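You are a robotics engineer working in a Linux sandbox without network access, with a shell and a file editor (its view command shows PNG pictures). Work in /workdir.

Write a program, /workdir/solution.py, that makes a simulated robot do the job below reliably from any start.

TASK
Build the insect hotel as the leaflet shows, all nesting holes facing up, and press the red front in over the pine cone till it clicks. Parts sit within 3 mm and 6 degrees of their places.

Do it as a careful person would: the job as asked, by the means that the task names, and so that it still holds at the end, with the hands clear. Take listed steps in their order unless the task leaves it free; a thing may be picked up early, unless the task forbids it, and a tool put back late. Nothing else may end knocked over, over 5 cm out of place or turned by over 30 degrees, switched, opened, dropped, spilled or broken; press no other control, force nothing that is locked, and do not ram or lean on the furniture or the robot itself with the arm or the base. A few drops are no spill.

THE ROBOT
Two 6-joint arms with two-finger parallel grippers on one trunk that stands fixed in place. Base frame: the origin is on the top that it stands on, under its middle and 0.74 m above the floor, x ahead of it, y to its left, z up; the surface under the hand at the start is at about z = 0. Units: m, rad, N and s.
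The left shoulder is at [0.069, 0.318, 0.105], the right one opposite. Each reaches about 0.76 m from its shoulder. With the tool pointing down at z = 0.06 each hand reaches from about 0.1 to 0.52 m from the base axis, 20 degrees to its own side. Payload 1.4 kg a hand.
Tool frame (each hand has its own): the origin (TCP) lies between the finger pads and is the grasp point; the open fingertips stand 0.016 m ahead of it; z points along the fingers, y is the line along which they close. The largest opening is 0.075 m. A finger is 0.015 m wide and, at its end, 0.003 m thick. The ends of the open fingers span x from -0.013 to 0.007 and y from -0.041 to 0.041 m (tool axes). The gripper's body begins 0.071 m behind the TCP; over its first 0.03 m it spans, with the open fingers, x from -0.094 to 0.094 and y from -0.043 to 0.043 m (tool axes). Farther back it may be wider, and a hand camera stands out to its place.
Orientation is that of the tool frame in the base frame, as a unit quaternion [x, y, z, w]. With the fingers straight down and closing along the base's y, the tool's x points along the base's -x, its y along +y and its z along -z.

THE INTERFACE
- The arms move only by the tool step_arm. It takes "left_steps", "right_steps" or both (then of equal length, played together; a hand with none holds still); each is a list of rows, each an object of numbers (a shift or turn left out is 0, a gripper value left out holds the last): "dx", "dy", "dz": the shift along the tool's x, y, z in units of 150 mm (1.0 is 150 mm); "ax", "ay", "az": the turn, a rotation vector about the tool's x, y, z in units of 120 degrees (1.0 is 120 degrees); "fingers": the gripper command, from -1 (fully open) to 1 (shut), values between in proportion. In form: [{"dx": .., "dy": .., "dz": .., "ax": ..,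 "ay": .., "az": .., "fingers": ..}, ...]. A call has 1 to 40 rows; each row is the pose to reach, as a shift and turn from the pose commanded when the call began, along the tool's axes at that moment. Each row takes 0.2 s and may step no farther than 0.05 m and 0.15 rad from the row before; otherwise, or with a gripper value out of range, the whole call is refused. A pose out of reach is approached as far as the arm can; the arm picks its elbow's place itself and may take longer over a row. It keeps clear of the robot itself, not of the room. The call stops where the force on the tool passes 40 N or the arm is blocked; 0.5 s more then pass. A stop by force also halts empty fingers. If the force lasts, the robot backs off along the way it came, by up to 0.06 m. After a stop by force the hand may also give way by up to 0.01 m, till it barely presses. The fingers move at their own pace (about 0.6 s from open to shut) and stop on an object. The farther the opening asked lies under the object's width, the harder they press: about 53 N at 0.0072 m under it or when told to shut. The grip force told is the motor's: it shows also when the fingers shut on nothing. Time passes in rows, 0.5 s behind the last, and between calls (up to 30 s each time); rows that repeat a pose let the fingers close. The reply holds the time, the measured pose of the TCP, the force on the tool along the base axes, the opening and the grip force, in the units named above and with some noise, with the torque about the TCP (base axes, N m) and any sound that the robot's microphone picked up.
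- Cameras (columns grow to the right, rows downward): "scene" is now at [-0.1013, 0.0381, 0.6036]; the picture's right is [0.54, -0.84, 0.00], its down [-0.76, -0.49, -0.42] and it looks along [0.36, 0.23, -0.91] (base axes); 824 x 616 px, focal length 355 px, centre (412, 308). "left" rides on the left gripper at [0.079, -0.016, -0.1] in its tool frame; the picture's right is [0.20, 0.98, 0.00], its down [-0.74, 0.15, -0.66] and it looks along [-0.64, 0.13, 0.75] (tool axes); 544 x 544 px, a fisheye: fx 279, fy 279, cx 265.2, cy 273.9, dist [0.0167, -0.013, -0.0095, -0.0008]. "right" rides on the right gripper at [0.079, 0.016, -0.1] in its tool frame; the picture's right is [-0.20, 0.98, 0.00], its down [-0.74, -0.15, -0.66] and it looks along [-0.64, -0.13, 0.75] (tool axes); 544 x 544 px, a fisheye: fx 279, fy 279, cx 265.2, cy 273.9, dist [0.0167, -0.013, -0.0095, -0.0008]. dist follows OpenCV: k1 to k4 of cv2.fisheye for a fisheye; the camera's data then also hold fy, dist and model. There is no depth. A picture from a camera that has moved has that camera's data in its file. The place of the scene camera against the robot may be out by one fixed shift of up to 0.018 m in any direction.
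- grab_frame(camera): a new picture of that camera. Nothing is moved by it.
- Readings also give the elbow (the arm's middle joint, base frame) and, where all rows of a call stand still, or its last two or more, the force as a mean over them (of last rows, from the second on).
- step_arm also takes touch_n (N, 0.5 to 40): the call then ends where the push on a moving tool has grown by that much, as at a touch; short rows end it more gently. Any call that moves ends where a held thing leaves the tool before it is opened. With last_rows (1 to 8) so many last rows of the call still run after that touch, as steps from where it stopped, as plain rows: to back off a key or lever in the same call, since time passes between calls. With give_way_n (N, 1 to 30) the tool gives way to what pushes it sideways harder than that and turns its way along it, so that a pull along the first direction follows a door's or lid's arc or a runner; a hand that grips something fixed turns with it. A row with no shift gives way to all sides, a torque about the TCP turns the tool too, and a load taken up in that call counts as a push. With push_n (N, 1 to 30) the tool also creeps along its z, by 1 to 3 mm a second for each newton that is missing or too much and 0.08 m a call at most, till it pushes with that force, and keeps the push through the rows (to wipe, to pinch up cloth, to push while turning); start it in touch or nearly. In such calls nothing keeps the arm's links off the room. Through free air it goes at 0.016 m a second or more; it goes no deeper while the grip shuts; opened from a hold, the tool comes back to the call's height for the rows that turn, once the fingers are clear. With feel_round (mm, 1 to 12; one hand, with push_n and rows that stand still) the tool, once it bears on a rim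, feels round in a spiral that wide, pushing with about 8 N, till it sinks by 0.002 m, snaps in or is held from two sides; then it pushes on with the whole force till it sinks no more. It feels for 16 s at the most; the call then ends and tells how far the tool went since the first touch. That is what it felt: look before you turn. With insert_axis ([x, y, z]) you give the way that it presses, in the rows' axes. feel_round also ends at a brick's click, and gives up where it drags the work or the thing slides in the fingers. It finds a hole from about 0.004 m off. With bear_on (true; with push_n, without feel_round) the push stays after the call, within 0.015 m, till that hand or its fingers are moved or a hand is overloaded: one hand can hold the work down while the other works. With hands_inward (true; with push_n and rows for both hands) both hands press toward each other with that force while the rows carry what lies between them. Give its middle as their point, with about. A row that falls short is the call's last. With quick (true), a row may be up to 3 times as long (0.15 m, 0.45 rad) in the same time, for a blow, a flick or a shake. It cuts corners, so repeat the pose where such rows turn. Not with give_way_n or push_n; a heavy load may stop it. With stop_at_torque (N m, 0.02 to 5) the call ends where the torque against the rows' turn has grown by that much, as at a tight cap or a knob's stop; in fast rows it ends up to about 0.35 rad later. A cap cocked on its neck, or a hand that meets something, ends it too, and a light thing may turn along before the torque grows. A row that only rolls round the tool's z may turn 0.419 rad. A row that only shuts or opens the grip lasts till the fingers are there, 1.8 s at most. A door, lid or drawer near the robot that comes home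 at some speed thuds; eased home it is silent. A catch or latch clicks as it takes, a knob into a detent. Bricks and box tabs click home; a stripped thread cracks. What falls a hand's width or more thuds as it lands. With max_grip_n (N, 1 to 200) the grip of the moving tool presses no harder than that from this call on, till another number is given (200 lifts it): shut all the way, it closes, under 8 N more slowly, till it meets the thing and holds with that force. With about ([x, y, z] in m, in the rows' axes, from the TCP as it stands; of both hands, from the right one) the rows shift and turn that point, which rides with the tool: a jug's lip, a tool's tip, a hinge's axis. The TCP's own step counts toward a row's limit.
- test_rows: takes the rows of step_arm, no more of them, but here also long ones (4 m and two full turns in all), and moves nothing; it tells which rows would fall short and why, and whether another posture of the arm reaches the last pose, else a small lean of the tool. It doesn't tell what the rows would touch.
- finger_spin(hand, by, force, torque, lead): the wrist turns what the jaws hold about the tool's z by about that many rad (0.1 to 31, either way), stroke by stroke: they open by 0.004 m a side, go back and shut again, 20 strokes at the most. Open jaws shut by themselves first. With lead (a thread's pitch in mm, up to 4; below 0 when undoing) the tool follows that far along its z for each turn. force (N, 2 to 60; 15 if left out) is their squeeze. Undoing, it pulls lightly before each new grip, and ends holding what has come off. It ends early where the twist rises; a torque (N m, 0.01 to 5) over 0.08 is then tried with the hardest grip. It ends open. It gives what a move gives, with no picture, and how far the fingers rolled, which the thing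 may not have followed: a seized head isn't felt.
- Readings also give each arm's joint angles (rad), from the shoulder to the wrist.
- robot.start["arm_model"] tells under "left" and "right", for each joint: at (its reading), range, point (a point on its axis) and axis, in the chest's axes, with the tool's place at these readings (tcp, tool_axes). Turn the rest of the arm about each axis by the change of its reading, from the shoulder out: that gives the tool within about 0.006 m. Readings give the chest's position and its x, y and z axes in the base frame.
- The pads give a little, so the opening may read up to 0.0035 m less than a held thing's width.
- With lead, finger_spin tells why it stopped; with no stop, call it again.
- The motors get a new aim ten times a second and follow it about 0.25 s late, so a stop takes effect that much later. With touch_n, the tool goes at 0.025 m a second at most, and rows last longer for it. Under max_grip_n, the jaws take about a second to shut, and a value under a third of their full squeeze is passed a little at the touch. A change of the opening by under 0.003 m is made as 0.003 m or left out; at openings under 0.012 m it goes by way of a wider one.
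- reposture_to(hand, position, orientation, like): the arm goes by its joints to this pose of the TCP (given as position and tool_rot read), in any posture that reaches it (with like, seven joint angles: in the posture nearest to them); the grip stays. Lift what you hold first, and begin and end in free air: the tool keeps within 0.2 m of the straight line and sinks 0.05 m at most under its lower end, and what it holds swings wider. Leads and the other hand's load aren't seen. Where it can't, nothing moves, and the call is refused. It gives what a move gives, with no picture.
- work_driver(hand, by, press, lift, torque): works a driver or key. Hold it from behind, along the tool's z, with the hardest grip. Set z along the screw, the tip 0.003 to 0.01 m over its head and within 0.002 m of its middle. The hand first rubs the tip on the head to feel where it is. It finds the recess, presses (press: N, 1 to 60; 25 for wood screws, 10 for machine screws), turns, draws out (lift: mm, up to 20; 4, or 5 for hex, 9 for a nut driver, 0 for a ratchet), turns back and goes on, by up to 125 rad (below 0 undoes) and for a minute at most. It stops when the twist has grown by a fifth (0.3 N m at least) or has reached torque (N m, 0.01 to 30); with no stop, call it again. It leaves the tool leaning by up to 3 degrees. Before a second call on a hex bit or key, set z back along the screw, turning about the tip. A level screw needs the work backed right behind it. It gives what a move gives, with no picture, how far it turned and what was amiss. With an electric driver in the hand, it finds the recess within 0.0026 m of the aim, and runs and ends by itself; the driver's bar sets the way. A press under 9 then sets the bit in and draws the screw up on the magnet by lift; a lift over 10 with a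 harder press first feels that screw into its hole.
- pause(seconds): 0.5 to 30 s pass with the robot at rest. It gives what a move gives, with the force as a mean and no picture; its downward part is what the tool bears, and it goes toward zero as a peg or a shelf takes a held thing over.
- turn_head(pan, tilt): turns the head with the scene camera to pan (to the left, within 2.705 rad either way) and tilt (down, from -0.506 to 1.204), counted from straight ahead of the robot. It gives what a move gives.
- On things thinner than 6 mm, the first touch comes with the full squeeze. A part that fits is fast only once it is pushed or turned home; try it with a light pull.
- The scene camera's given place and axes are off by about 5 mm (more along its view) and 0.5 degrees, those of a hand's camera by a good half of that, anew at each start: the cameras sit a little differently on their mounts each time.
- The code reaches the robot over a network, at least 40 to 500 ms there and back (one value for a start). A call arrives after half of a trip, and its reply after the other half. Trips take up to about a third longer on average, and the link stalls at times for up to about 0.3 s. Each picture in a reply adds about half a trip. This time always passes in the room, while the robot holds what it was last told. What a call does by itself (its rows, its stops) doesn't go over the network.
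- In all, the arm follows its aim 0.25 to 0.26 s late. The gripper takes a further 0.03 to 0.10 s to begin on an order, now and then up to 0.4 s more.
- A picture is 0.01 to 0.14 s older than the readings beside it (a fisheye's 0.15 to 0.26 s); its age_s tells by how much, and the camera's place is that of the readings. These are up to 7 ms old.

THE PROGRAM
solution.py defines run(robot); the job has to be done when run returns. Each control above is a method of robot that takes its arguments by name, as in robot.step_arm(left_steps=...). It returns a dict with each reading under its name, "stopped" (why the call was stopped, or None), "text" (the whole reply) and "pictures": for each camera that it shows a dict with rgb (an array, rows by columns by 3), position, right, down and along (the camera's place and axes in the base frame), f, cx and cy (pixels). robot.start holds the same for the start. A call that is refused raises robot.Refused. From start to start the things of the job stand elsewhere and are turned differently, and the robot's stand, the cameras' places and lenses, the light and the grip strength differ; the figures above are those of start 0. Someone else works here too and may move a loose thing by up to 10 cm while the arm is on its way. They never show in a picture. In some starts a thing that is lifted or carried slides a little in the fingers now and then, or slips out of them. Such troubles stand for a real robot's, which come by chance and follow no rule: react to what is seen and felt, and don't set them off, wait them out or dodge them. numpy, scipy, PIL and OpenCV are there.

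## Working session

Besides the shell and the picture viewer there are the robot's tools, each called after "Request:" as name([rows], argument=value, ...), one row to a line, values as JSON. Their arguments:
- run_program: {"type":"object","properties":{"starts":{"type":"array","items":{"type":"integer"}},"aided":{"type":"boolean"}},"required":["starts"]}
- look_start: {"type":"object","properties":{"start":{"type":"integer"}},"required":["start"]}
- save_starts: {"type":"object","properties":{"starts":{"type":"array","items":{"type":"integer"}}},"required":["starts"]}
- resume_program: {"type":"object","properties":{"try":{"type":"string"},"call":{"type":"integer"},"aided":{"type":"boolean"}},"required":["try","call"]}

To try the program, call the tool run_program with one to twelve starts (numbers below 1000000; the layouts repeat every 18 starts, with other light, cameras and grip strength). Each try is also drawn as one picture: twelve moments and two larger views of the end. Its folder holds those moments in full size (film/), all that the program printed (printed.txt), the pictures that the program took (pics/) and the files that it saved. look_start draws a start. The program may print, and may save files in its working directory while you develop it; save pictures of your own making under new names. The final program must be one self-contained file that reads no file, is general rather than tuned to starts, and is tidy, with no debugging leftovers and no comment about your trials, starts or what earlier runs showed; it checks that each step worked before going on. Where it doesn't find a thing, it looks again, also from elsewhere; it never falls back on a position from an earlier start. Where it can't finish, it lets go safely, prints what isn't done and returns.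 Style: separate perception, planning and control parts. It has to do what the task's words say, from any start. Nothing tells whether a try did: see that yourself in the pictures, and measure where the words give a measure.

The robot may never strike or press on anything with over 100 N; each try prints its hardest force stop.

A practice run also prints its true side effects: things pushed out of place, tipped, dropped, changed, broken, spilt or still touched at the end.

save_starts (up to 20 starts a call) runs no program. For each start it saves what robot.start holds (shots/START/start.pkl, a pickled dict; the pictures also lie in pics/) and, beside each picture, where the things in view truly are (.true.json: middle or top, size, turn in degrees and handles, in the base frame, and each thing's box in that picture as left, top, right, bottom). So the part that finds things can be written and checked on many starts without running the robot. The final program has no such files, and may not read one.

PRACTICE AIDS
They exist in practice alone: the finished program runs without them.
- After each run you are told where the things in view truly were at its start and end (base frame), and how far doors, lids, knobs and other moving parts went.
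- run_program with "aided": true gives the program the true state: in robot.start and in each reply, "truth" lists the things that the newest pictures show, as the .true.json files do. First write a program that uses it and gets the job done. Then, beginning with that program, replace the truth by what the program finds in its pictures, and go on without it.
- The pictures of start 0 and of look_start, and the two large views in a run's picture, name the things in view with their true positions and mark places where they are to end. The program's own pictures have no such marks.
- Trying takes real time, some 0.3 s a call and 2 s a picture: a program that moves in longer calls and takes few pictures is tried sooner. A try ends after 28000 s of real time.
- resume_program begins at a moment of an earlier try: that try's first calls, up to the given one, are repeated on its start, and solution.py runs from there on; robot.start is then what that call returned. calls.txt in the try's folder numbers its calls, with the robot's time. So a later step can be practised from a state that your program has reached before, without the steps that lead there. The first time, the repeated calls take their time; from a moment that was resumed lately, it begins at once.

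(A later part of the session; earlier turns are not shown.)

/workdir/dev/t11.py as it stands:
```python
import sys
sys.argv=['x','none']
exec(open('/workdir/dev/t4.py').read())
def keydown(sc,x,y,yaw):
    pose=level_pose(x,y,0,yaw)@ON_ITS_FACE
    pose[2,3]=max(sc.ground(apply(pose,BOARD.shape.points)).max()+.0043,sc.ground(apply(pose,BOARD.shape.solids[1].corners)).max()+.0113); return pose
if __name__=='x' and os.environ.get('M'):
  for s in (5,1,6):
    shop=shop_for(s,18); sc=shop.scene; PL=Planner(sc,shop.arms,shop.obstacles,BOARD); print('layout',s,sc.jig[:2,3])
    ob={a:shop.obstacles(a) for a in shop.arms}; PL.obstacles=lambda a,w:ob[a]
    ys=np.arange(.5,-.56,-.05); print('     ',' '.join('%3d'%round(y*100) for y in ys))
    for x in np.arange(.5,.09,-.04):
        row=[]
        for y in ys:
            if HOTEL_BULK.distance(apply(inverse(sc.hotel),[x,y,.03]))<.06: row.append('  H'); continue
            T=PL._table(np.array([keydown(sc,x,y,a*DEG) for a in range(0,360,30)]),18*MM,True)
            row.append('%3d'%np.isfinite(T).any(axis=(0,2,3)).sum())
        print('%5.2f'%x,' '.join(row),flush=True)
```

View /workdir/view/a.png

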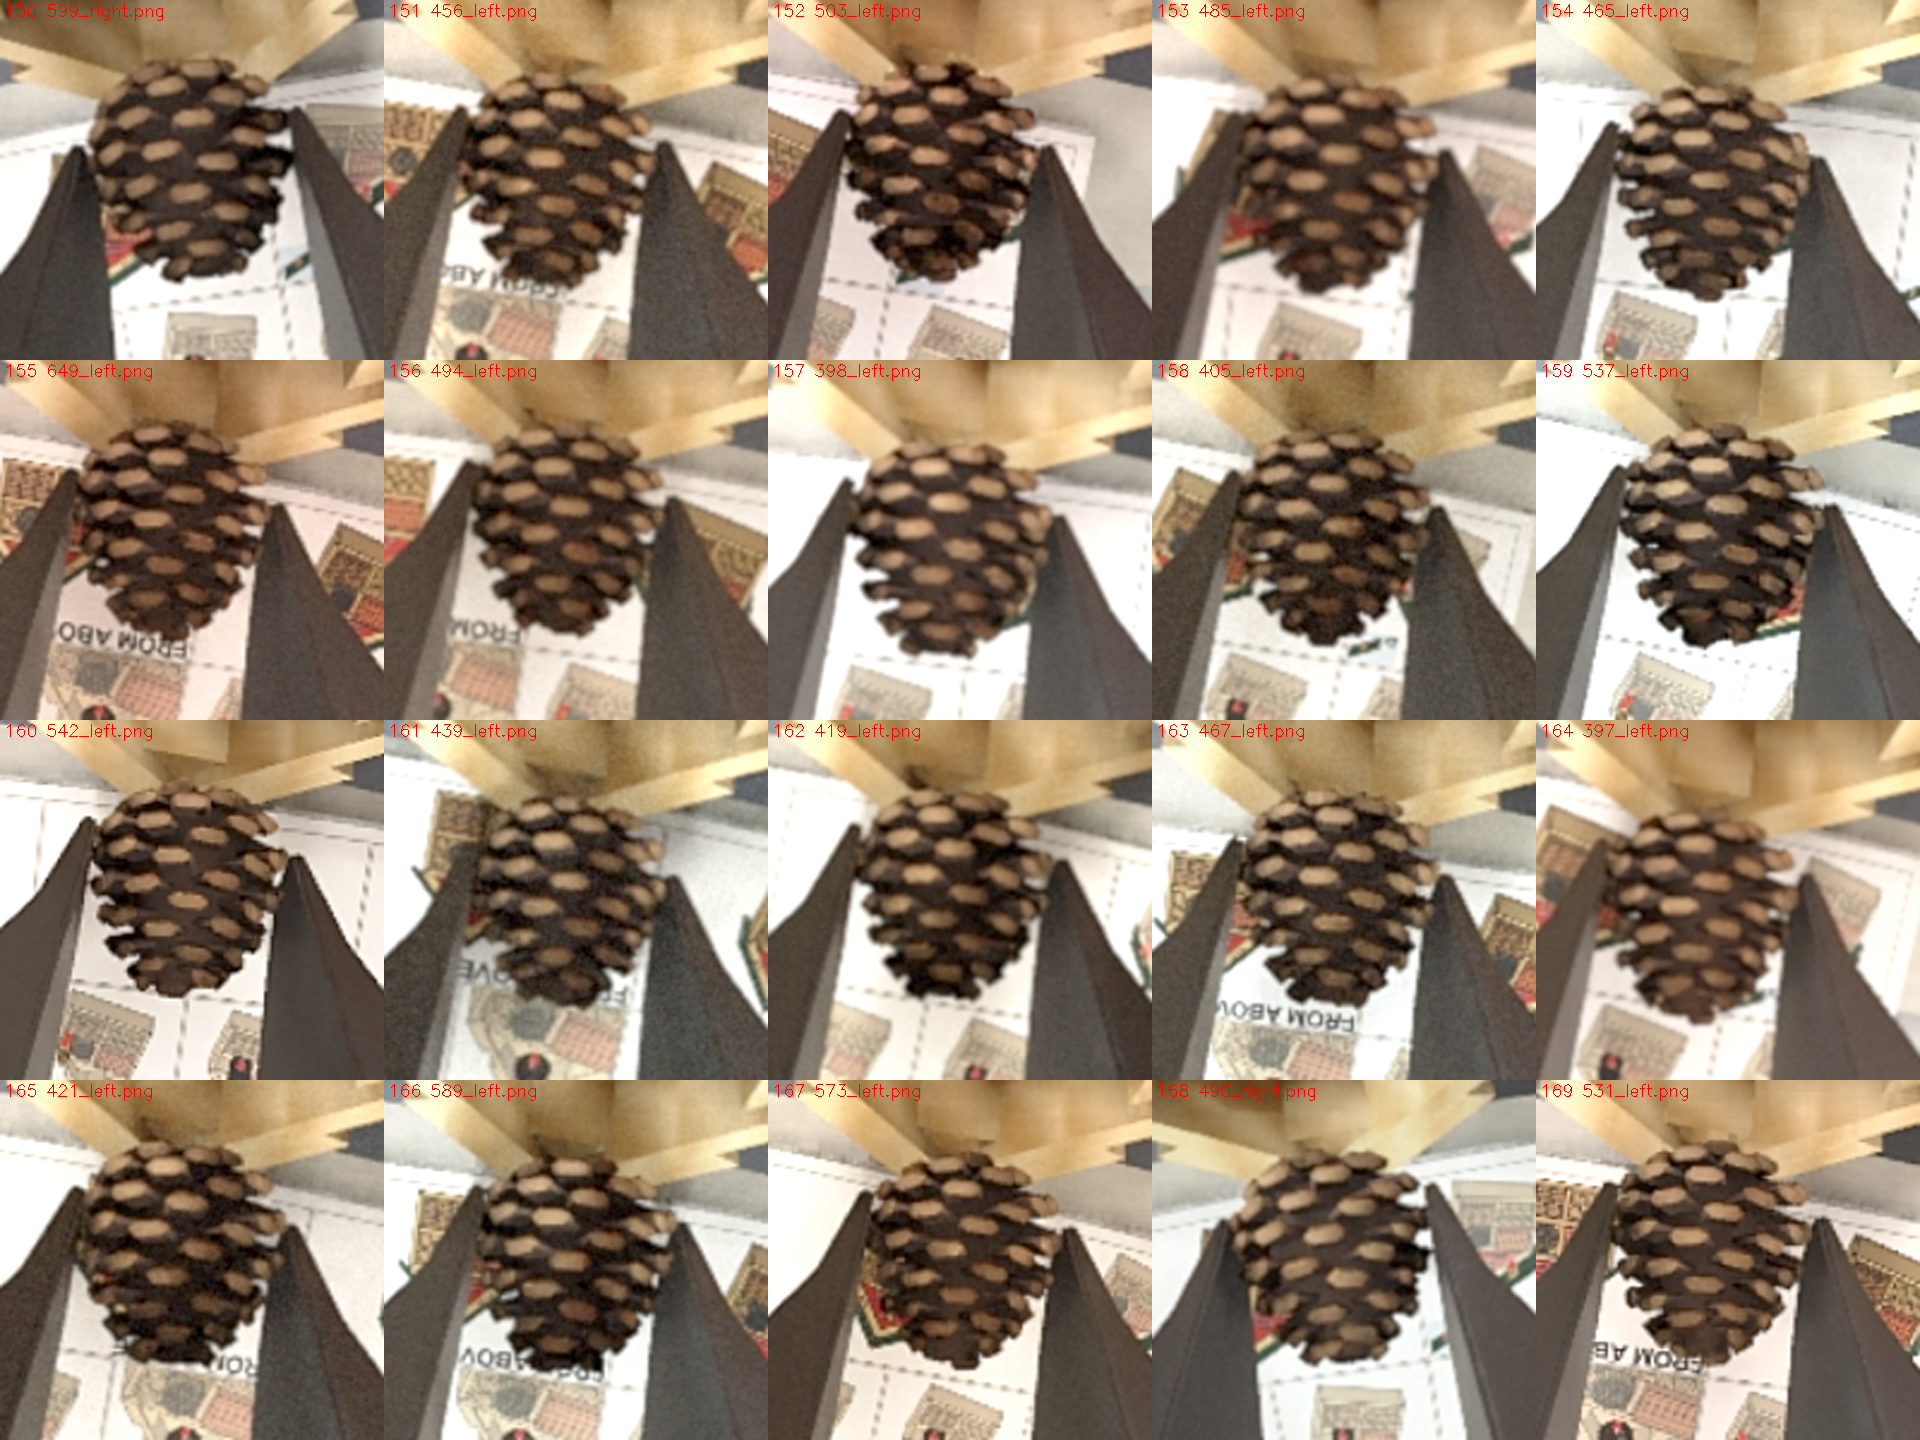

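```bash
cd /workdir
cat dev/t4.py | head -30; time M=1 python dev/t11.py 2>&1 | tail -45
```

```text
__name__='x'
exec(open('/workdir/dev/refind.py').read())
def chain(shop,th,seat,tag=''):
    sc=shop.scene; sc.things.append(th); PL=Planner(sc,shop.arms,shop.obstacles,th.kind); t=time.time(); o=_fmt(th.pose)
    for k in range(6):
        leg=PL.toward(seat,[th])
        if leg is None: o+=' NONE'; break
        o+=' %s%s p%d'%(leg.arm.hand[0],((leg.grasp@PINCH)[:3,3]*1e3).round().astype(int),np.degrees(np.arccos(-(th.pose@leg.grasp)[2,2])))
        if leg.station is None: o+=' SEAT'; break
        th.pose=leg.station@leg.symmetry; o+='>%s'%th.pose[2,:3].round().astype(int)
    print(tag,o,'%.0fs'%((time.time()-t)/(k+1)),flush=True); sc.things.remove(th)
def shop_for(s,n):
    shop=fake_shop(s%18); sc=shop.scene
    for seat in SEATS[:n+1]:
        th=sc.loose(seat.kind)[0]
        if seat is SEATS[n]: sc.things.remove(th)
        else: th.pose=sc.hotel@seat.pose; th.seat=seat
    return shop
if sys.argv[1]=='a':
  for s,n,p in ((57,0,'<398.6 -95.7 16.6 yaw-161.6 lean-18.4,71.6 LYING>'),(57,1,'<461.6 -304.6 35.7 yaw-174.4 lean1.4,50.6>'),(55,0,'<390.8 65.3 31.0 yaw23.2 lean23.2,-66.8 LYING>'),
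    (60,18,'<395.7 -502.0 30.2 yaw-179.8 lean-0.2,89.7 LYING>'),(62,18,'<457.5 -206.9 33.6 yaw-177.4 lean-1.8,80.8 DOWN>'),(54,18,'<247.8 -40.2 51.7 yaw59.2 lean0.0,-0.0 DOWN>'),
    (56,15,'<547.4 195.8 19.2 yaw-5.5 lean-66.4,5.1 DOWN>')):
    shop=shop_for(s,n); M=shop.scene.jig@inverse(run_hotel(rundir(s,24))); chain(shop,Thing(SEATS[n].kind,M@P(p)),SEATS[n],s)
elif sys.argv[1]=='b':
  rng=np.random.default_rng(1)
  for s in (0,1,4,2,16,10,6):
    for n in (17,18):
      shop=shop_for(s,n); sc=shop.scene; ys=[y for y in (-290,-355) if not any(abs(apply(inverse(sc.jig),t.position)[1]-y*MM)<.02 for t in sc.loose())]
      y=ys[rng.integers(len(ys))]; side=rng.choice([-1,1]) if n==18 else (1 if y==-290 else -1)
      chain(shop,Thing(BOARD,sc.jig@level_pose(.105,(y+side*25)*MM,.030,rng.normal()*.2)@turn(0,-side*np.pi/2)),SEATS[n],'%d %d key %s'%(s,n,'up' if side>0 else 'down'))
layout 5 [0.3  0.02]
       50  45  40  35  30  25  20  15  10   5   0  -5 -10 -15 -20 -25 -30 -35 -40 -45 -50 -55
 0.50  12  12  11  12  12  12  10   8   4   H   H   0   2   5   5   6   9  10  12  12  12  12
 0.46  12  12  12  12  12  12  11   9   8   H   H   H   6  10  11  12  10  10  12  12  12  12
 0.42  12  12  12  12  10  12  12  12   H   H   H   H   5  10  10  10   8  12  12  12  12  12
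 0.38  12  10  12   9   5   8  10   H   H   H   H   H   H  11  12  12  11  12  12  12  12  12
 0.34  12   9  11  10   7   8   9   H   H   H   H   H   H  10  12  12  10  12  12  10  12  12
 0.30  12  10  12  12   8  10  10   H   H   H   H   H   H  10  10  12  10  12  12  10  12  12
 0.26  12  10  10   8   6   3   7   H   H   H   H   H   H  10   8   4  10  10  10  11  12  12
 0.22   8   7   8   5   4   0   2   H   H   H   H   H   H   6   6   6   9   7   6   8  10  10
 0.18   6   6   1   2   9   2   4   H   H   H   H   H   H   1   4   7   7   4   2   6   8  11
 0.14   6   2   1   0   2   3   2   0   2   1   2   4   1   0   2   6   3   0   1   4  10  12
 0.10   8   1   0   0   0   3   0   0   2   4   4   2   4   0   0   6   0   0   0   2  10  12
layout 1 [0.3  0.22]
       50  45  40  35  30  25  20  15  10   5   0  -5 -10 -15 -20 -25 -30 -35 -40 -45 -50 -55
 0.50  12  12  10   8   4   H   H   0   2   6   6   6  10  10  12  12  12  12  12  12  12  12
 0.46  12  11  10   8   6   H   H   H   6  10  11  12  10  11  12  11  12  12  12  12  12  12
 0.42  10   8  10   8   H   H   H   H   5  10  11  11  10  12  12  12  11  12  12  12  12  12
 0.38   2   2   4   H   H   H   H   H   H  11  11  12  12  12  12  12  11  12  12  12  12  12
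 0.34   7   6   6   H   H   H   H   H   H  12  12  12  12  12  12  12   9  12  12  10  12  12
 0.30  12  10   6   H   H   H   H   H   H  12  12  12  12  12  12  12   9  12  12  10  12  12
 0.26  12  10   6   H   H   H   H   H   H  12  10  12  12  12  12   7   6  12  10  12  12  12
 0.22   9   6   2   H   H   H   H   H   H  10  11  10  12  12  11   6   8   9  12  12  12  10
 0.18   6   2   1   H   H   H   H   H   H  11   8   9   9  10  10   7   6   9   6  10   8  11
 0.14   6   2   1   0   0   4   6   4   6   4   4   5   5   6   6   8   5   5   5   8  10  12
 0.10   6   1   0   0   0   2   3   1   2   5   5   5   4   1   5   6   3   0   0   2  10  12
layout 6 [ 0.3  -0.18]
       50  45  40  35  30  25  20  15  10   5   0  -5 -10 -15 -20 -25 -30 -35 -40 -45 -50 -55
 0.50  12  12  12  12  12  12  11  12  12  12  10   8   4   H   H   0   2   3   3   5   8   6
 0.46  12  12  12  12  12  12  12  12  12  12  12  10   8   H   H   H   4   9  11  12   9  10
 0.42  12  12  12  12  10  12  12  12  12  12  12  12   H   H   H   H   3   8   8   9   8  11
 0.38  12  12  12  12  10  10  12  12  10  11  11   H   H   H   H   H   H  11  10  10  11  12
 0.34  12  10  12  12   8  12  12  12  10  11  10   H   H   H   H   H   H  10  10  10  12  12
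 0.30  12  10  12  11   6  12  12  12  12  12  12   H   H   H   H   H   H  10   6  10  12  12
 0.26  12  12  10  10   4   7  10  12  12  12  12   H   H   H   H   H   H   4   6  10  12  12
 0.22  12  12  12   5   2   8  12  12  11   9  10   H   H   H   H   H   H   1   2   6  11  10
 0.18   8  10   6   5   3   7  10   7   7   8   6   H   H   H   H   H   H   0   1   4   8  10
 0.14  10   8   5   0   0   8   6   3   6   1   1   2   4   4   2   2   0   0   1   2   7  10
 0.10  10   2   0   0   0   6   5   1   4   5   5   5   2   0   0   2   0   0   0   1   8   8
real	0m25.423s
user	0m25.228s
sys	0m0.154s
```

```bash
cd /workdir; grep -v '# dev$' src/e_control.py; sed -n '/^class Obstacles/,/^class Router/p' src/d1_room.py | grep -v '# dev$'
```

```text
# =============================================================================
# Control
# =============================================================================

class Arm:
    """One arm: its readings, its moves and what it holds (`held`, at the pose `grip` in the tool's axes).

    `setbacks` are tool poses at which something went wrong for it.
    """

    STIFFNESS = np.array([80.0, 80.0, 80.0, 10.0, 10.0, 10.0])
    FRICTION = np.array([3.0, 4.5, 4.0, 4.0, 4.5, 4.0]) / 1000

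    def __init__(self, robot, hand):
        self.robot, self.hand, self.reply = robot, hand, robot.start
        self.kinematics = Kinematics(hand, robot.start)
        self.model = Calibration(self.kinematics, inverse(self.reading) @ View(self.picture()).pose)
        self.rest = np.array([1.3 if hand == "left" else -1.3, -0.1, 0, -0.15, 0, 0])
        self.aim, self.aim_is_known = self.angles, False
        self.trim, self.drag = np.zeros(6), np.zeros(6)
        self.held = self.grip = None
        self.span, self.sounds, self.setbacks = 0.0, "", []

    @property
    def reading(self):
        return make_pose(self.reply[self.hand + "_position"],
                         Rotation.from_quat(self.reply[self.hand + "_tool_rot"]).as_matrix())

    @property
    def angles(self):
        return self.kinematics.angles(self.reading)

    @property
    def tool(self):
        return self.model.tool(self.angles)

    @property
    def opening(self):
        return self.reply[self.hand + "_width"]

    def has_heard_a_click(self):
        return "snap" in self.sounds or "click" in self.sounds

    def has_lost_its_load(self):
        if self.reply["stopped"]:
            self.reply = self.robot.pause(seconds=1.0)
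        return self.opening < self.span - 4.5 * MM

    def picture(self):
        return self.robot.grab_frame(camera=self.hand)["pictures"][self.hand]

    def _play(self, postures, opening=None, **options):
        """Commands one posture a row. Tells whether the robot went through all of them."""
        postures = np.clip(postures, self.kinematics.limits[0] + 0.01, self.kinematics.limits[1] - 0.01)
        for first in range(0, len(postures), 40):
            part = postures[first:first + 40]
            changes = difference(inverse(self.kinematics.tool(self.aim)) @ self.kinematics.tool(part), np.eye(4))
            rows = [dict(zip(("dx", "dy", "dz", "ax", "ay", "az"), row))
                    for row in (changes / np.repeat([0.15, 120 * DEG], 3)).tolist()]
            if opening is not None:
                rows[0]["fingers"] = float(np.clip(1 - 2 * opening / FULL_OPENING, -1, 1))
            try:
                self.reply = self.robot.step_arm(**{self.hand + "_steps": rows}, **options)
            except self.robot.Refused as refusal:
                raise Mishap(f"a move of the {self.hand} arm was refused") from refusal
            self.aim = part[-1]
            self.sounds += str(self.reply.get("heard") or "")
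            if self.reply["stopped"] or any("out of reach" in key for key in self.reply):
                self.aim, self.aim_is_known, self.drag = self.angles, False, np.zeros(6)
                return False
        return True

    def confirm_aim(self):
        """After a stop the commanded pose is only roughly known: sets it anew. For free air only."""
        if not self.aim_is_known:
            pose = self.kinematics.tool(self.aim)
            with contextlib.suppress(self.robot.Refused):
                self.reply = self.robot.reposture_to(
                    hand=self.hand, position=pose[:3, 3].tolist(), like=self.reply[self.hand + "_joint angles"],
                    orientation=Rotation.from_matrix(pose[:3, :3]).as_quat().tolist())
                self.aim_is_known = True

    def exertion(self, angles, point, force):
        """How far beyond these angles the soft joints must be commanded to exert the force at the point."""
        return self.kinematics.torques(angles, point, force) / self.STIFFNESS

    def _sag(self, angles):
        if not self.held:
            return np.zeros(6)
        return self.exertion(angles, (self.kinematics.tool(angles) @ self.grip)[:3, 3], [0, 0, self.held.kind.weight])

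    def swing(self, postures, opening=None):
        """Goes from posture to posture, easing in and out at each; briskly if the hand is empty."""
        self.trim, self.drag = np.zeros(6), np.zeros(6)
        rows = [self.aim]
        for posture in postures:
            start, end = rows[-1], posture + self._sag(posture)
            tools = self.kinematics.tool(np.linspace(start, end, 21))
            distance, angle = gap(tools[1:], tools[:-1])
            count = 2 + int(20 * np.pi / 2 * max(distance.max() / (0.024 if self.held else 0.045), angle.max() / 0.14))
            rows += [start + (end - start) * (1 - np.cos(np.pi * (row + 1) / count)) / 2 for row in range(count)]
        return self._play(np.array(rows[1:] + rows[-1:]), opening)

    def glide(self, tools, pace=3 * MM, opening=None):
        """Takes the tool slowly along straight lines through these true poses, by `pace` a row.

        Each joint is commanded ahead by as much as its friction holds it back.
        """
        postures = [self.aim - self.trim - self._sag(self.aim) - self.FRICTION * self.drag]
        for tool in tools:
            if self.kinematics.margin(self.model.angles(tool)) < -0.02:
                raise Mishap("a pose is out of reach")
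            start = self.model.tool(postures[-1])
            distance, angle = gap(tool, start)
            count = 1 + int(max(distance, 0.08 * angle) / pace)
            changes = np.outer(np.arange(1, count + 1) / count, difference(tool, start))
            postures += list(self.model.angles(nudged(start, changes)))
        rows = []
        for before, posture in zip(postures, postures[1:]):
            self.drag = np.clip(self.drag + (posture - before) / 0.003, -1, 1)
            rows.append(posture + self.trim + self._sag(posture) + self.FRICTION * self.drag)
        return self._play(np.array(rows + rows[-1:]), opening)

    def settle(self, tool, point, tolerance=2 * MM):
        """Corrects the command until a point (in the tool's axes) is within tolerance of where this pose puts it."""
        wanted = self.model.angles(tool)
        for _ in range(3):
            if np.linalg.norm(apply(self.tool, point) - apply(tool, point)) < tolerance:
                return
            correction = np.clip(0.6 * (wanted - self.angles), -0.02, 0.02)
            self.trim = self.trim + correction
            self._play(np.array([self.aim + correction] * 2))

    def relax(self):
        """Commands the arm to where it is, so that it presses on nothing."""
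        self.swing([self.angles])

    def open(self, opening):
        self._play(np.array([self.aim] * 3), opening)

    def shut(self, squeeze=200):
        self._play(np.array([self.aim] * 4), 0.0, max_grip_n=squeeze)
        self.span = self.opening

    def bear_down(self, angles, point, forces):
        """From these angles pushes the point (in the tool's axes) with each force in turn, without leaning the tool."""
        point = apply(self.kinematics.tool(angles), point)
        rows = [self.aim]
        for force in forces:
            end = angles + self.exertion(angles, point, force)
            rows += list(np.linspace(rows[-1], end, 2 + int(np.abs(end - rows[-1]).max() / 0.025))[1:])
        return self._play(np.array(rows[1:] + rows[-1:]))
class Obstacles:
    """Height maps of all that stands on the table, each grown sideways by one of RADII (millimetres)."""

    RADII = (1, 4, 9, 14, 45)
    CORNER, SIZE = np.array([-450, -1000]), np.array([1400, 2000])

    def __init__(self, bodies):
        outlines = []
        for corners in bodies:
            cells = (corners[:, :2] / MM - self.CORNER).round().astype(np.int32)
            outlines.append((int(np.ceil(corners[:, 2].max() / MM - 0.2)), cv2.convexHull(cells)))
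        self.maps = [np.zeros(self.SIZE[::-1], np.int16) for _ in self.RADII]
        for height, outline in sorted(outlines, key=lambda item: item[0]):
            for heights, radius in zip(self.maps, self.RADII):
                cv2.fillConvexPoly(heights, outline, height)
                cv2.polylines(heights, [outline], True, height, 2 * radius)

    def height(self, points, level):
        cells = np.clip((points[..., :2] / MM - self.CORNER + 0.5).astype(np.int32), 0, self.SIZE - 1)
        return self.maps[level][cells[..., 1], cells[..., 0]] * MM

    def headroom(self, points, level):
        """How far each row of points can sink before it comes within that level's radius of something."""
        return (points[..., 2] - self.height(points, level)).min(axis=-1) - self.RADII[level] * MM


def surface_points(solids, spacing):
    """The solids' corners and further points all over them."""
    shares = np.array([(i, j, 16 - i - j) for i in range(17) for j in range(17 - i)]) / 16
    points = np.vstack([solid.corners for solid in solids]
                       + [shares @ solid.corners[face] for solid in solids for face in solid.hull.simplices])
    return points[np.unique((points / spacing).round(), axis=0, return_index=True)[1]]


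FINGER_PROBES = [surface_points(finger_solids(20 * MM, FINGER_BULK[:2]), 5 * MM),
                 surface_points(finger_solids(20 * MM, FINGER_BULK[1:]), 13 * MM)]
BODY_PROBES = surface_points([PALM, CAMERA_BOX, CAMERA_BRACKET], 25 * MM)
HAND_PROBES = surface_points([PALM, CAMERA_BOX, CAMERA_BRACKET, *FINGER_RAIL.solids], 25 * MM)
OWN_PROBES = MM * np.array([(7, y, z) for z in (16, -20, -56, -80, -100) for y in (-43, 0, 43)]
                           + [(x, y, z) for x in (-30, -65) for z in (-25, -56, -100) for y in (-43, 43)]
                           + [(-92, y, -56) for y in (-25, 25)])


def distance_from_box(points, low, high):
    return np.linalg.norm(points - np.clip(points, MM * np.array(low), MM * np.array(high)), axis=-1)


def leeway(arm, postures):
    """As the joints' margin, but also small where the hand or its camera comes near the upper link or an arm's foot."""
    frames = arm.kinematics.frames(np.nan_to_num(postures))
    points = apply(frames[..., -1, :, :], np.vstack([OWN_PROBES, arm.model.mount[:3, 3] + [10 * MM, 0, 0]]))
    at_shoulder, at_elbow = (apply(inverse(frames[..., joint, :, :]), points) for joint in (1, 2))
    from_link = distance_from_box(at_elbow, (0, -12, -264), (0, 12, 0)) - 44 * MM
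    from_link[..., -1] -= 10 * MM
    from_shoulder = distance_from_box(at_shoulder, (-40, -30, -100), (17, 30, 17)) - 28 * MM
    points[..., 1] = np.abs(points[..., 1])
    points[..., :2] -= np.abs(arm.kinematics.base[:2])
    from_foot = np.minimum(distance_from_box(points, (-36, -100, 0), (36, 100, 60)) - 10 * MM,
                           distance_from_box(points, (0, 0, 0), (0, 0, 140)) - 58 * MM)
    return np.minimum(arm.kinematics.margin(postures),
                      np.min([from_link, from_shoulder, from_foot], axis=(0, -1)) / 0.15)


def headroom(frames, openings, obstacles, generous=False):
    """For a stack of postures, how far the arm could sink before it comes too near to an obstacle."""
    tools, joints = frames[:, -1], frames[..., :3, 3]
    links = [joints[:, a] + share * (joints[:, b] - joints[:, a]) for a, b in ((1, 2), (2, 3), (3, 4))
             for share in (0.5, 0.75, 1)][2:]
    links += [joints[:, 4] + 55 * MM * side * frames[:, 4, :3, 0] for side in SIDES]
    rooms = [obstacles.headroom(np.stack(links, axis=1), 4),
             obstacles.headroom(apply(tools, HAND_PROBES if generous else BODY_PROBES), 2 + generous)]
    outward = tools[:, None, :3, 1] * np.reshape(openings / 2 - 10 * MM, (-1, 1, 1))
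    for level, probes in enumerate(FINGER_PROBES):
        rooms.append(obstacles.headroom(apply(tools, probes) + np.sign(probes[:, 1:2]) * outward, level + generous))
    return np.min(rooms, axis=0)


class Router:
```

```bash
cd /workdir; cat dev/x7.py; cat dev/x13.py; cat dev/ed.py; cat dev/build.sh; grep -n "^FINGERTIPS\|^PINCH\|^FINGER_BULK\|^FULL_OPENING" -A2 src/*.py | cut -c1-200; sed -n '/^BOARD = /,/^[A-Z]* = [^K]/p' src/b_kit.py; sed -n '/def bodies/,/^$/p;/def ground/,/^$/p;/def occupied/,/^$/p' src/c3_scene.py; sed -n '/def forget/,/^$/p' src/f1_workshop.py | grep -v "# dev"
```

```text
PICK={s:[17,18] for s in range(1000)}
_N=int(os.environ.get('NPUT',9))
def _tilt(tag,shop,arm,thing):
    shop.robot.grab_frame(camera=arm.hand); log('TILT',tag,true_state(thing),'open',arm.opening*1e3,'F',np.array(arm.reply[arm.hand+'_wrist_force'],float))
def _let_go(self,arm):
    th=arm.held; g=inverse(th.pose)@arm.tool
    if th.seat: return _lg(self,arm)
    log('PUT',th.pose,'pinch',(g@PINCH)[:3,3]*1e3,'pitch',np.degrees(np.arccos(-arm.tool[2,2])))
    _tilt('held',self.shop,arm,th)
    hover, arm.held = hovering(arm.tool, arm.held.corners), None
    arm.open(arm.opening + 2 * MM + Planner.RELEASE)
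    _tilt('open',self.shop,arm,th)
    arm.glide([self.reachable(arm, hover, rises) for rises in ((0, -0.005, -0.01), (0.02, 0.01, 0, -0.005, -0.01))], 5 * MM)
    _tilt('gone',self.shop,arm,th)
_lg=Builder.let_go; Builder.let_go=_let_go
_build=Builder.build
def _b(self):
    rng=np.random.default_rng(_START); n=0
    for i in range(_N+12):
        if n>_N: break
        leg=self.plan(SEATS[18]); th=leg.thing; PL=self.planner(BOARD)
        if th.pose[2,2]>.9 and leg.width:
            st=PL._stations(); st=st[st[:,2,2]>.9]
            if n==_N: st=st[st[:,0,3]<.27]
            costs=PL._table(np.array([th.pose,*st]),PL.CLEARANCES[0]); costs[:,0]=np.inf
            costs=costs+rng.uniform(0,1.0,(2,len(st)+1,1,1))+rng.uniform(0,1.0,costs.shape[-1])
            leg=PL._best_leg([th],costs,st)[0] or leg; n+=1
        if leg.station is None: break
        try:
            if not leg.width: self.shove(leg); continue
            self.pick(leg); arm=leg.arm
            if n<=_N: self.put_down(arm,leg.station@leg.symmetry); continue
            pose=leg.station@leg.symmetry; self.carry(arm,shift(z=25*MM)@pose)
            foot=pose@shift(z=-.0395); arm.glide([shift(z=3*MM)@foot@turn(0,22*DEG)@shift(z=.0395)@inverse(arm.grip)]); arm.held=None; arm.open(.075); log('TOPPLED',pose)
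            arm.glide([self.reachable(arm,arm.tool,np.linspace(.06,0,7))],5*MM); th.pose=pose; _tilt('forced',self.shop,arm,th); self.lookout.forget(th)
            for o in self.scene.loose(BOARD): o.troubles=0
        except Mishap as m:
            log('MISHAP',m); self.recover(leg.arm)
    _build(self)
Builder.build=_b

PICK={s:[15] for s in range(1000)}
def _note(tag,shop,arm):
    p,t=np.full(3,np.nan),None
    for cam in (arm.hand,'scene'):
        T=[t for t in shop.robot.grab_frame(camera=cam).get('truth') or [] if t['name']=='pine cone']
        if T: p,t=np.array(T[0]['centre'])-[_OFF[0]-.105,_OFF[1]+.02,0],T[0]['tilt']; break
    sc=shop.scene; log('NOTE',tag,arm.hand,'true',(apply(inverse(sc.hotel)@sc.jig,p)-[.096,0,.041])*1e3,'tilt',t,'w',arm.opening*1e3)
_lg=Builder.let_go
def _let(self,arm,*a):
    seat=arm.held.seat
    if seat: _note('in',self.shop,arm)
    _lg(self,arm,*a)
    if seat: _note('free',self.shop,arm)
Builder.let_go=_let
Lookout.misplaced_parts=lambda self:[]
if 'mock' in os.getcwd(): cone_axis=lambda *a:(0,0,1)
_bi=Builder.__init__
def _init(self,*a):
    _bi(self,*a); self.regrips=-7
Builder.__init__=_init
_ga=Builder.grip_anew
def _anew(self,leg):
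    self.regrips=max(self.regrips,-1); _ga(self,leg)
Builder.grip_anew=_anew
_ins=Builder.insert
def _insert(self,leg,seat):
    arm=leg.arm
    if not getattr(self,'dropped',0) and _START%2==0:
        self.dropped=1; rng=np.random.default_rng(_START); y=rng.uniform(90,250)*(1 if arm.hand=='left' else -.4)
        for x in (203,200,197):
            p=apply(self.scene.jig,np.array([x,y,62])*MM); d=p[:2]-arm.kinematics.base[:2]
            tool=min([make_pose(p)@turn(2,a)@inverse(arm.grip) for a in np.arange(72)*5*DEG],key=lambda t:-t[:2,2]@d)
            tool=nudged(tool,[0,0,0,*(np.cross([0,0,-1],unit(np.append(d,0)))*.15)])
            if arm.kinematics.margin(arm.model.angles(tool))>.02: break
        self.go_to(arm,tool,(0,-.005)); arm.open(.07); log('NOTE dropped',x,y); arm.reply['stopped']=None
        self.check_hold(arm) if False else None
        th,arm.held=arm.held,None; th.pose=arm.tool@arm.grip; self.lookout.forget(th); self.regrips=0
        raise Mishap('dropped on purpose')
    _ins(self,leg,seat)
Builder.insert=_insert
import glob
def path(k): return k if '/' in k else glob.glob('/workdir/src/%s_*.py'%k.rstrip('_'))[0]
def sub(k, old, new):
    p=path(k); s=open(p).read()
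    if s.count(old)!=1: return print('FAILED',s.count(old),p,old[:80])
    open(p,'w').write(s.replace(old,new))
def between(k, a, b, new):
    p=path(k); s=open(p).read()
    if s.count(a)!=1 or (b and b not in s[s.index(a)+1:]): return print('FAILED',s.count(a),p,a[:80])
    i=s.index(a); j=s.index(b,i+1) if b else len(s); open(p,'w').write(s[:i]+new+s[j:])
#!/bin/bash
# build.sh [final]
cd /workdir
if [ "$1" = final ]; then cat src/*.py | grep -v '# dev$' > solution.py; else cat src/*.py dev/hooks.py $1 > solution.py; fi
python -c "compile(open('solution.py').read(),'solution.py','exec')"
src/b_kit.py:8:FULL_OPENING = 75 * MM
src/b_kit.py:9:PINCH = shift(-1 * MM, 0, 8 * MM)
src/b_kit.py:10:FINGERTIPS = MM * np.array([(7.5, 0, 16), (-8, 0, 16)])
src/b_kit.py-11-
src/b_kit.py-12-
--
src/b_kit.py:22:FINGER_BULK = [(16, 7.5, -8, 0, 2.5), (-12, 7.5, -36, 0, 6.5), (-56, 7.5, -92, 0, 24)]
src/b_kit.py-23-FINGER_RAIL = Shape([box((-100, 10), (-70, 70), (-90, -54))], spacing=1)
src/b_kit.py-24-PALM = box((-97, 7), (-43, 43), (-100, -56))
BOARD = Kind("roof board", board_shape(), (80, 185, 0.2), 1,
             [UPRIGHT, ON_ITS_FACE, inverse(ON_ITS_FACE), ON_ITS_SIDE, inverse(ON_ITS_SIDE), UPSIDE_DOWN],
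             [(1, 8.6, (x, 0, z), abs(x) / 80, 2) for x, z in ((0, 34), (-35, 28), (35, 28))]
             + [(1, 8.6, (x * side, 0, z), 4, 2) for x, z in ((65, 0), (35, -32)) for side in SIDES]
             + [(0, 26.5, (0, -16, -3), 1, 2), (2, 51.5, (0, -14, -5.75), 1, 2)], squeeze=14, clarity=0.45,
             marks=[[(x, -4.3, 27) for x in (-6, -2, 2, 6)],
                    [(5 * side, -11.3, z) for side in SIDES for z in (-8, 2, 12)]],
             marked_face=(0, -1, 0), lookalikes=(UPRIGHT, turn(2, np.pi), turn(1, np.pi), UPSIDE_DOWN))
KINDS = [FRONT, BOARD, BRICK, LONG_DIVIDER, SHORT_DIVIDER, BUNDLE, TUBE, BLOCK, CONE]
    def bodies(self, without=None):
        """The corners of each convex body that an arm must keep off."""
        corners = np.vstack([np.zeros(3), *(apply(inverse(self.jig), thing.corners) for thing in self.loose())])
        farthest = (corners[corners[:, 0].argmax(), :2] / MM).round()
        groups = [(self.ROBOT, self.robot), (TRAY.solids + backdrop(*farthest), self.jig)]
        groups += [(shape.solids, pose) for shape, pose in self.shapes(without)]
        return [apply(pose, solid.corners) for solids, pose in groups for solid in solids]

    def occupied(self, points, depth, hotel=HOTEL_BULK):
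        """Which points lie this deep in something."""
        shapes = [(hotel, self.hotel), (TRAY, self.jig), *self.shapes()[1:]]
        return np.any([shape.distance(apply(inverse(pose), points)) < -depth for shape, pose in shapes], axis=0)

    def ground(self, points):
        """The height of table, mat, rack or stands under these points."""
        local, heights = apply(inverse(self.jig), points)[..., :2], np.zeros(points.shape[:-1])
        for solid in TRAY.solids:
            low, high = solid.corners.min(axis=0), solid.corners.max(axis=0)
            heights[np.all((local > low[:2]) & (local < high[:2]), axis=-1)] = high[2]
        return heights

    def forget(self, thing):
        self.scene.things.remove(thing)
        self.scene.lost_at[thing.kind] = np.append(thing.position[:2], 0.03)
        self.last_seen.append(self.scene.lost_at[thing.kind])
```

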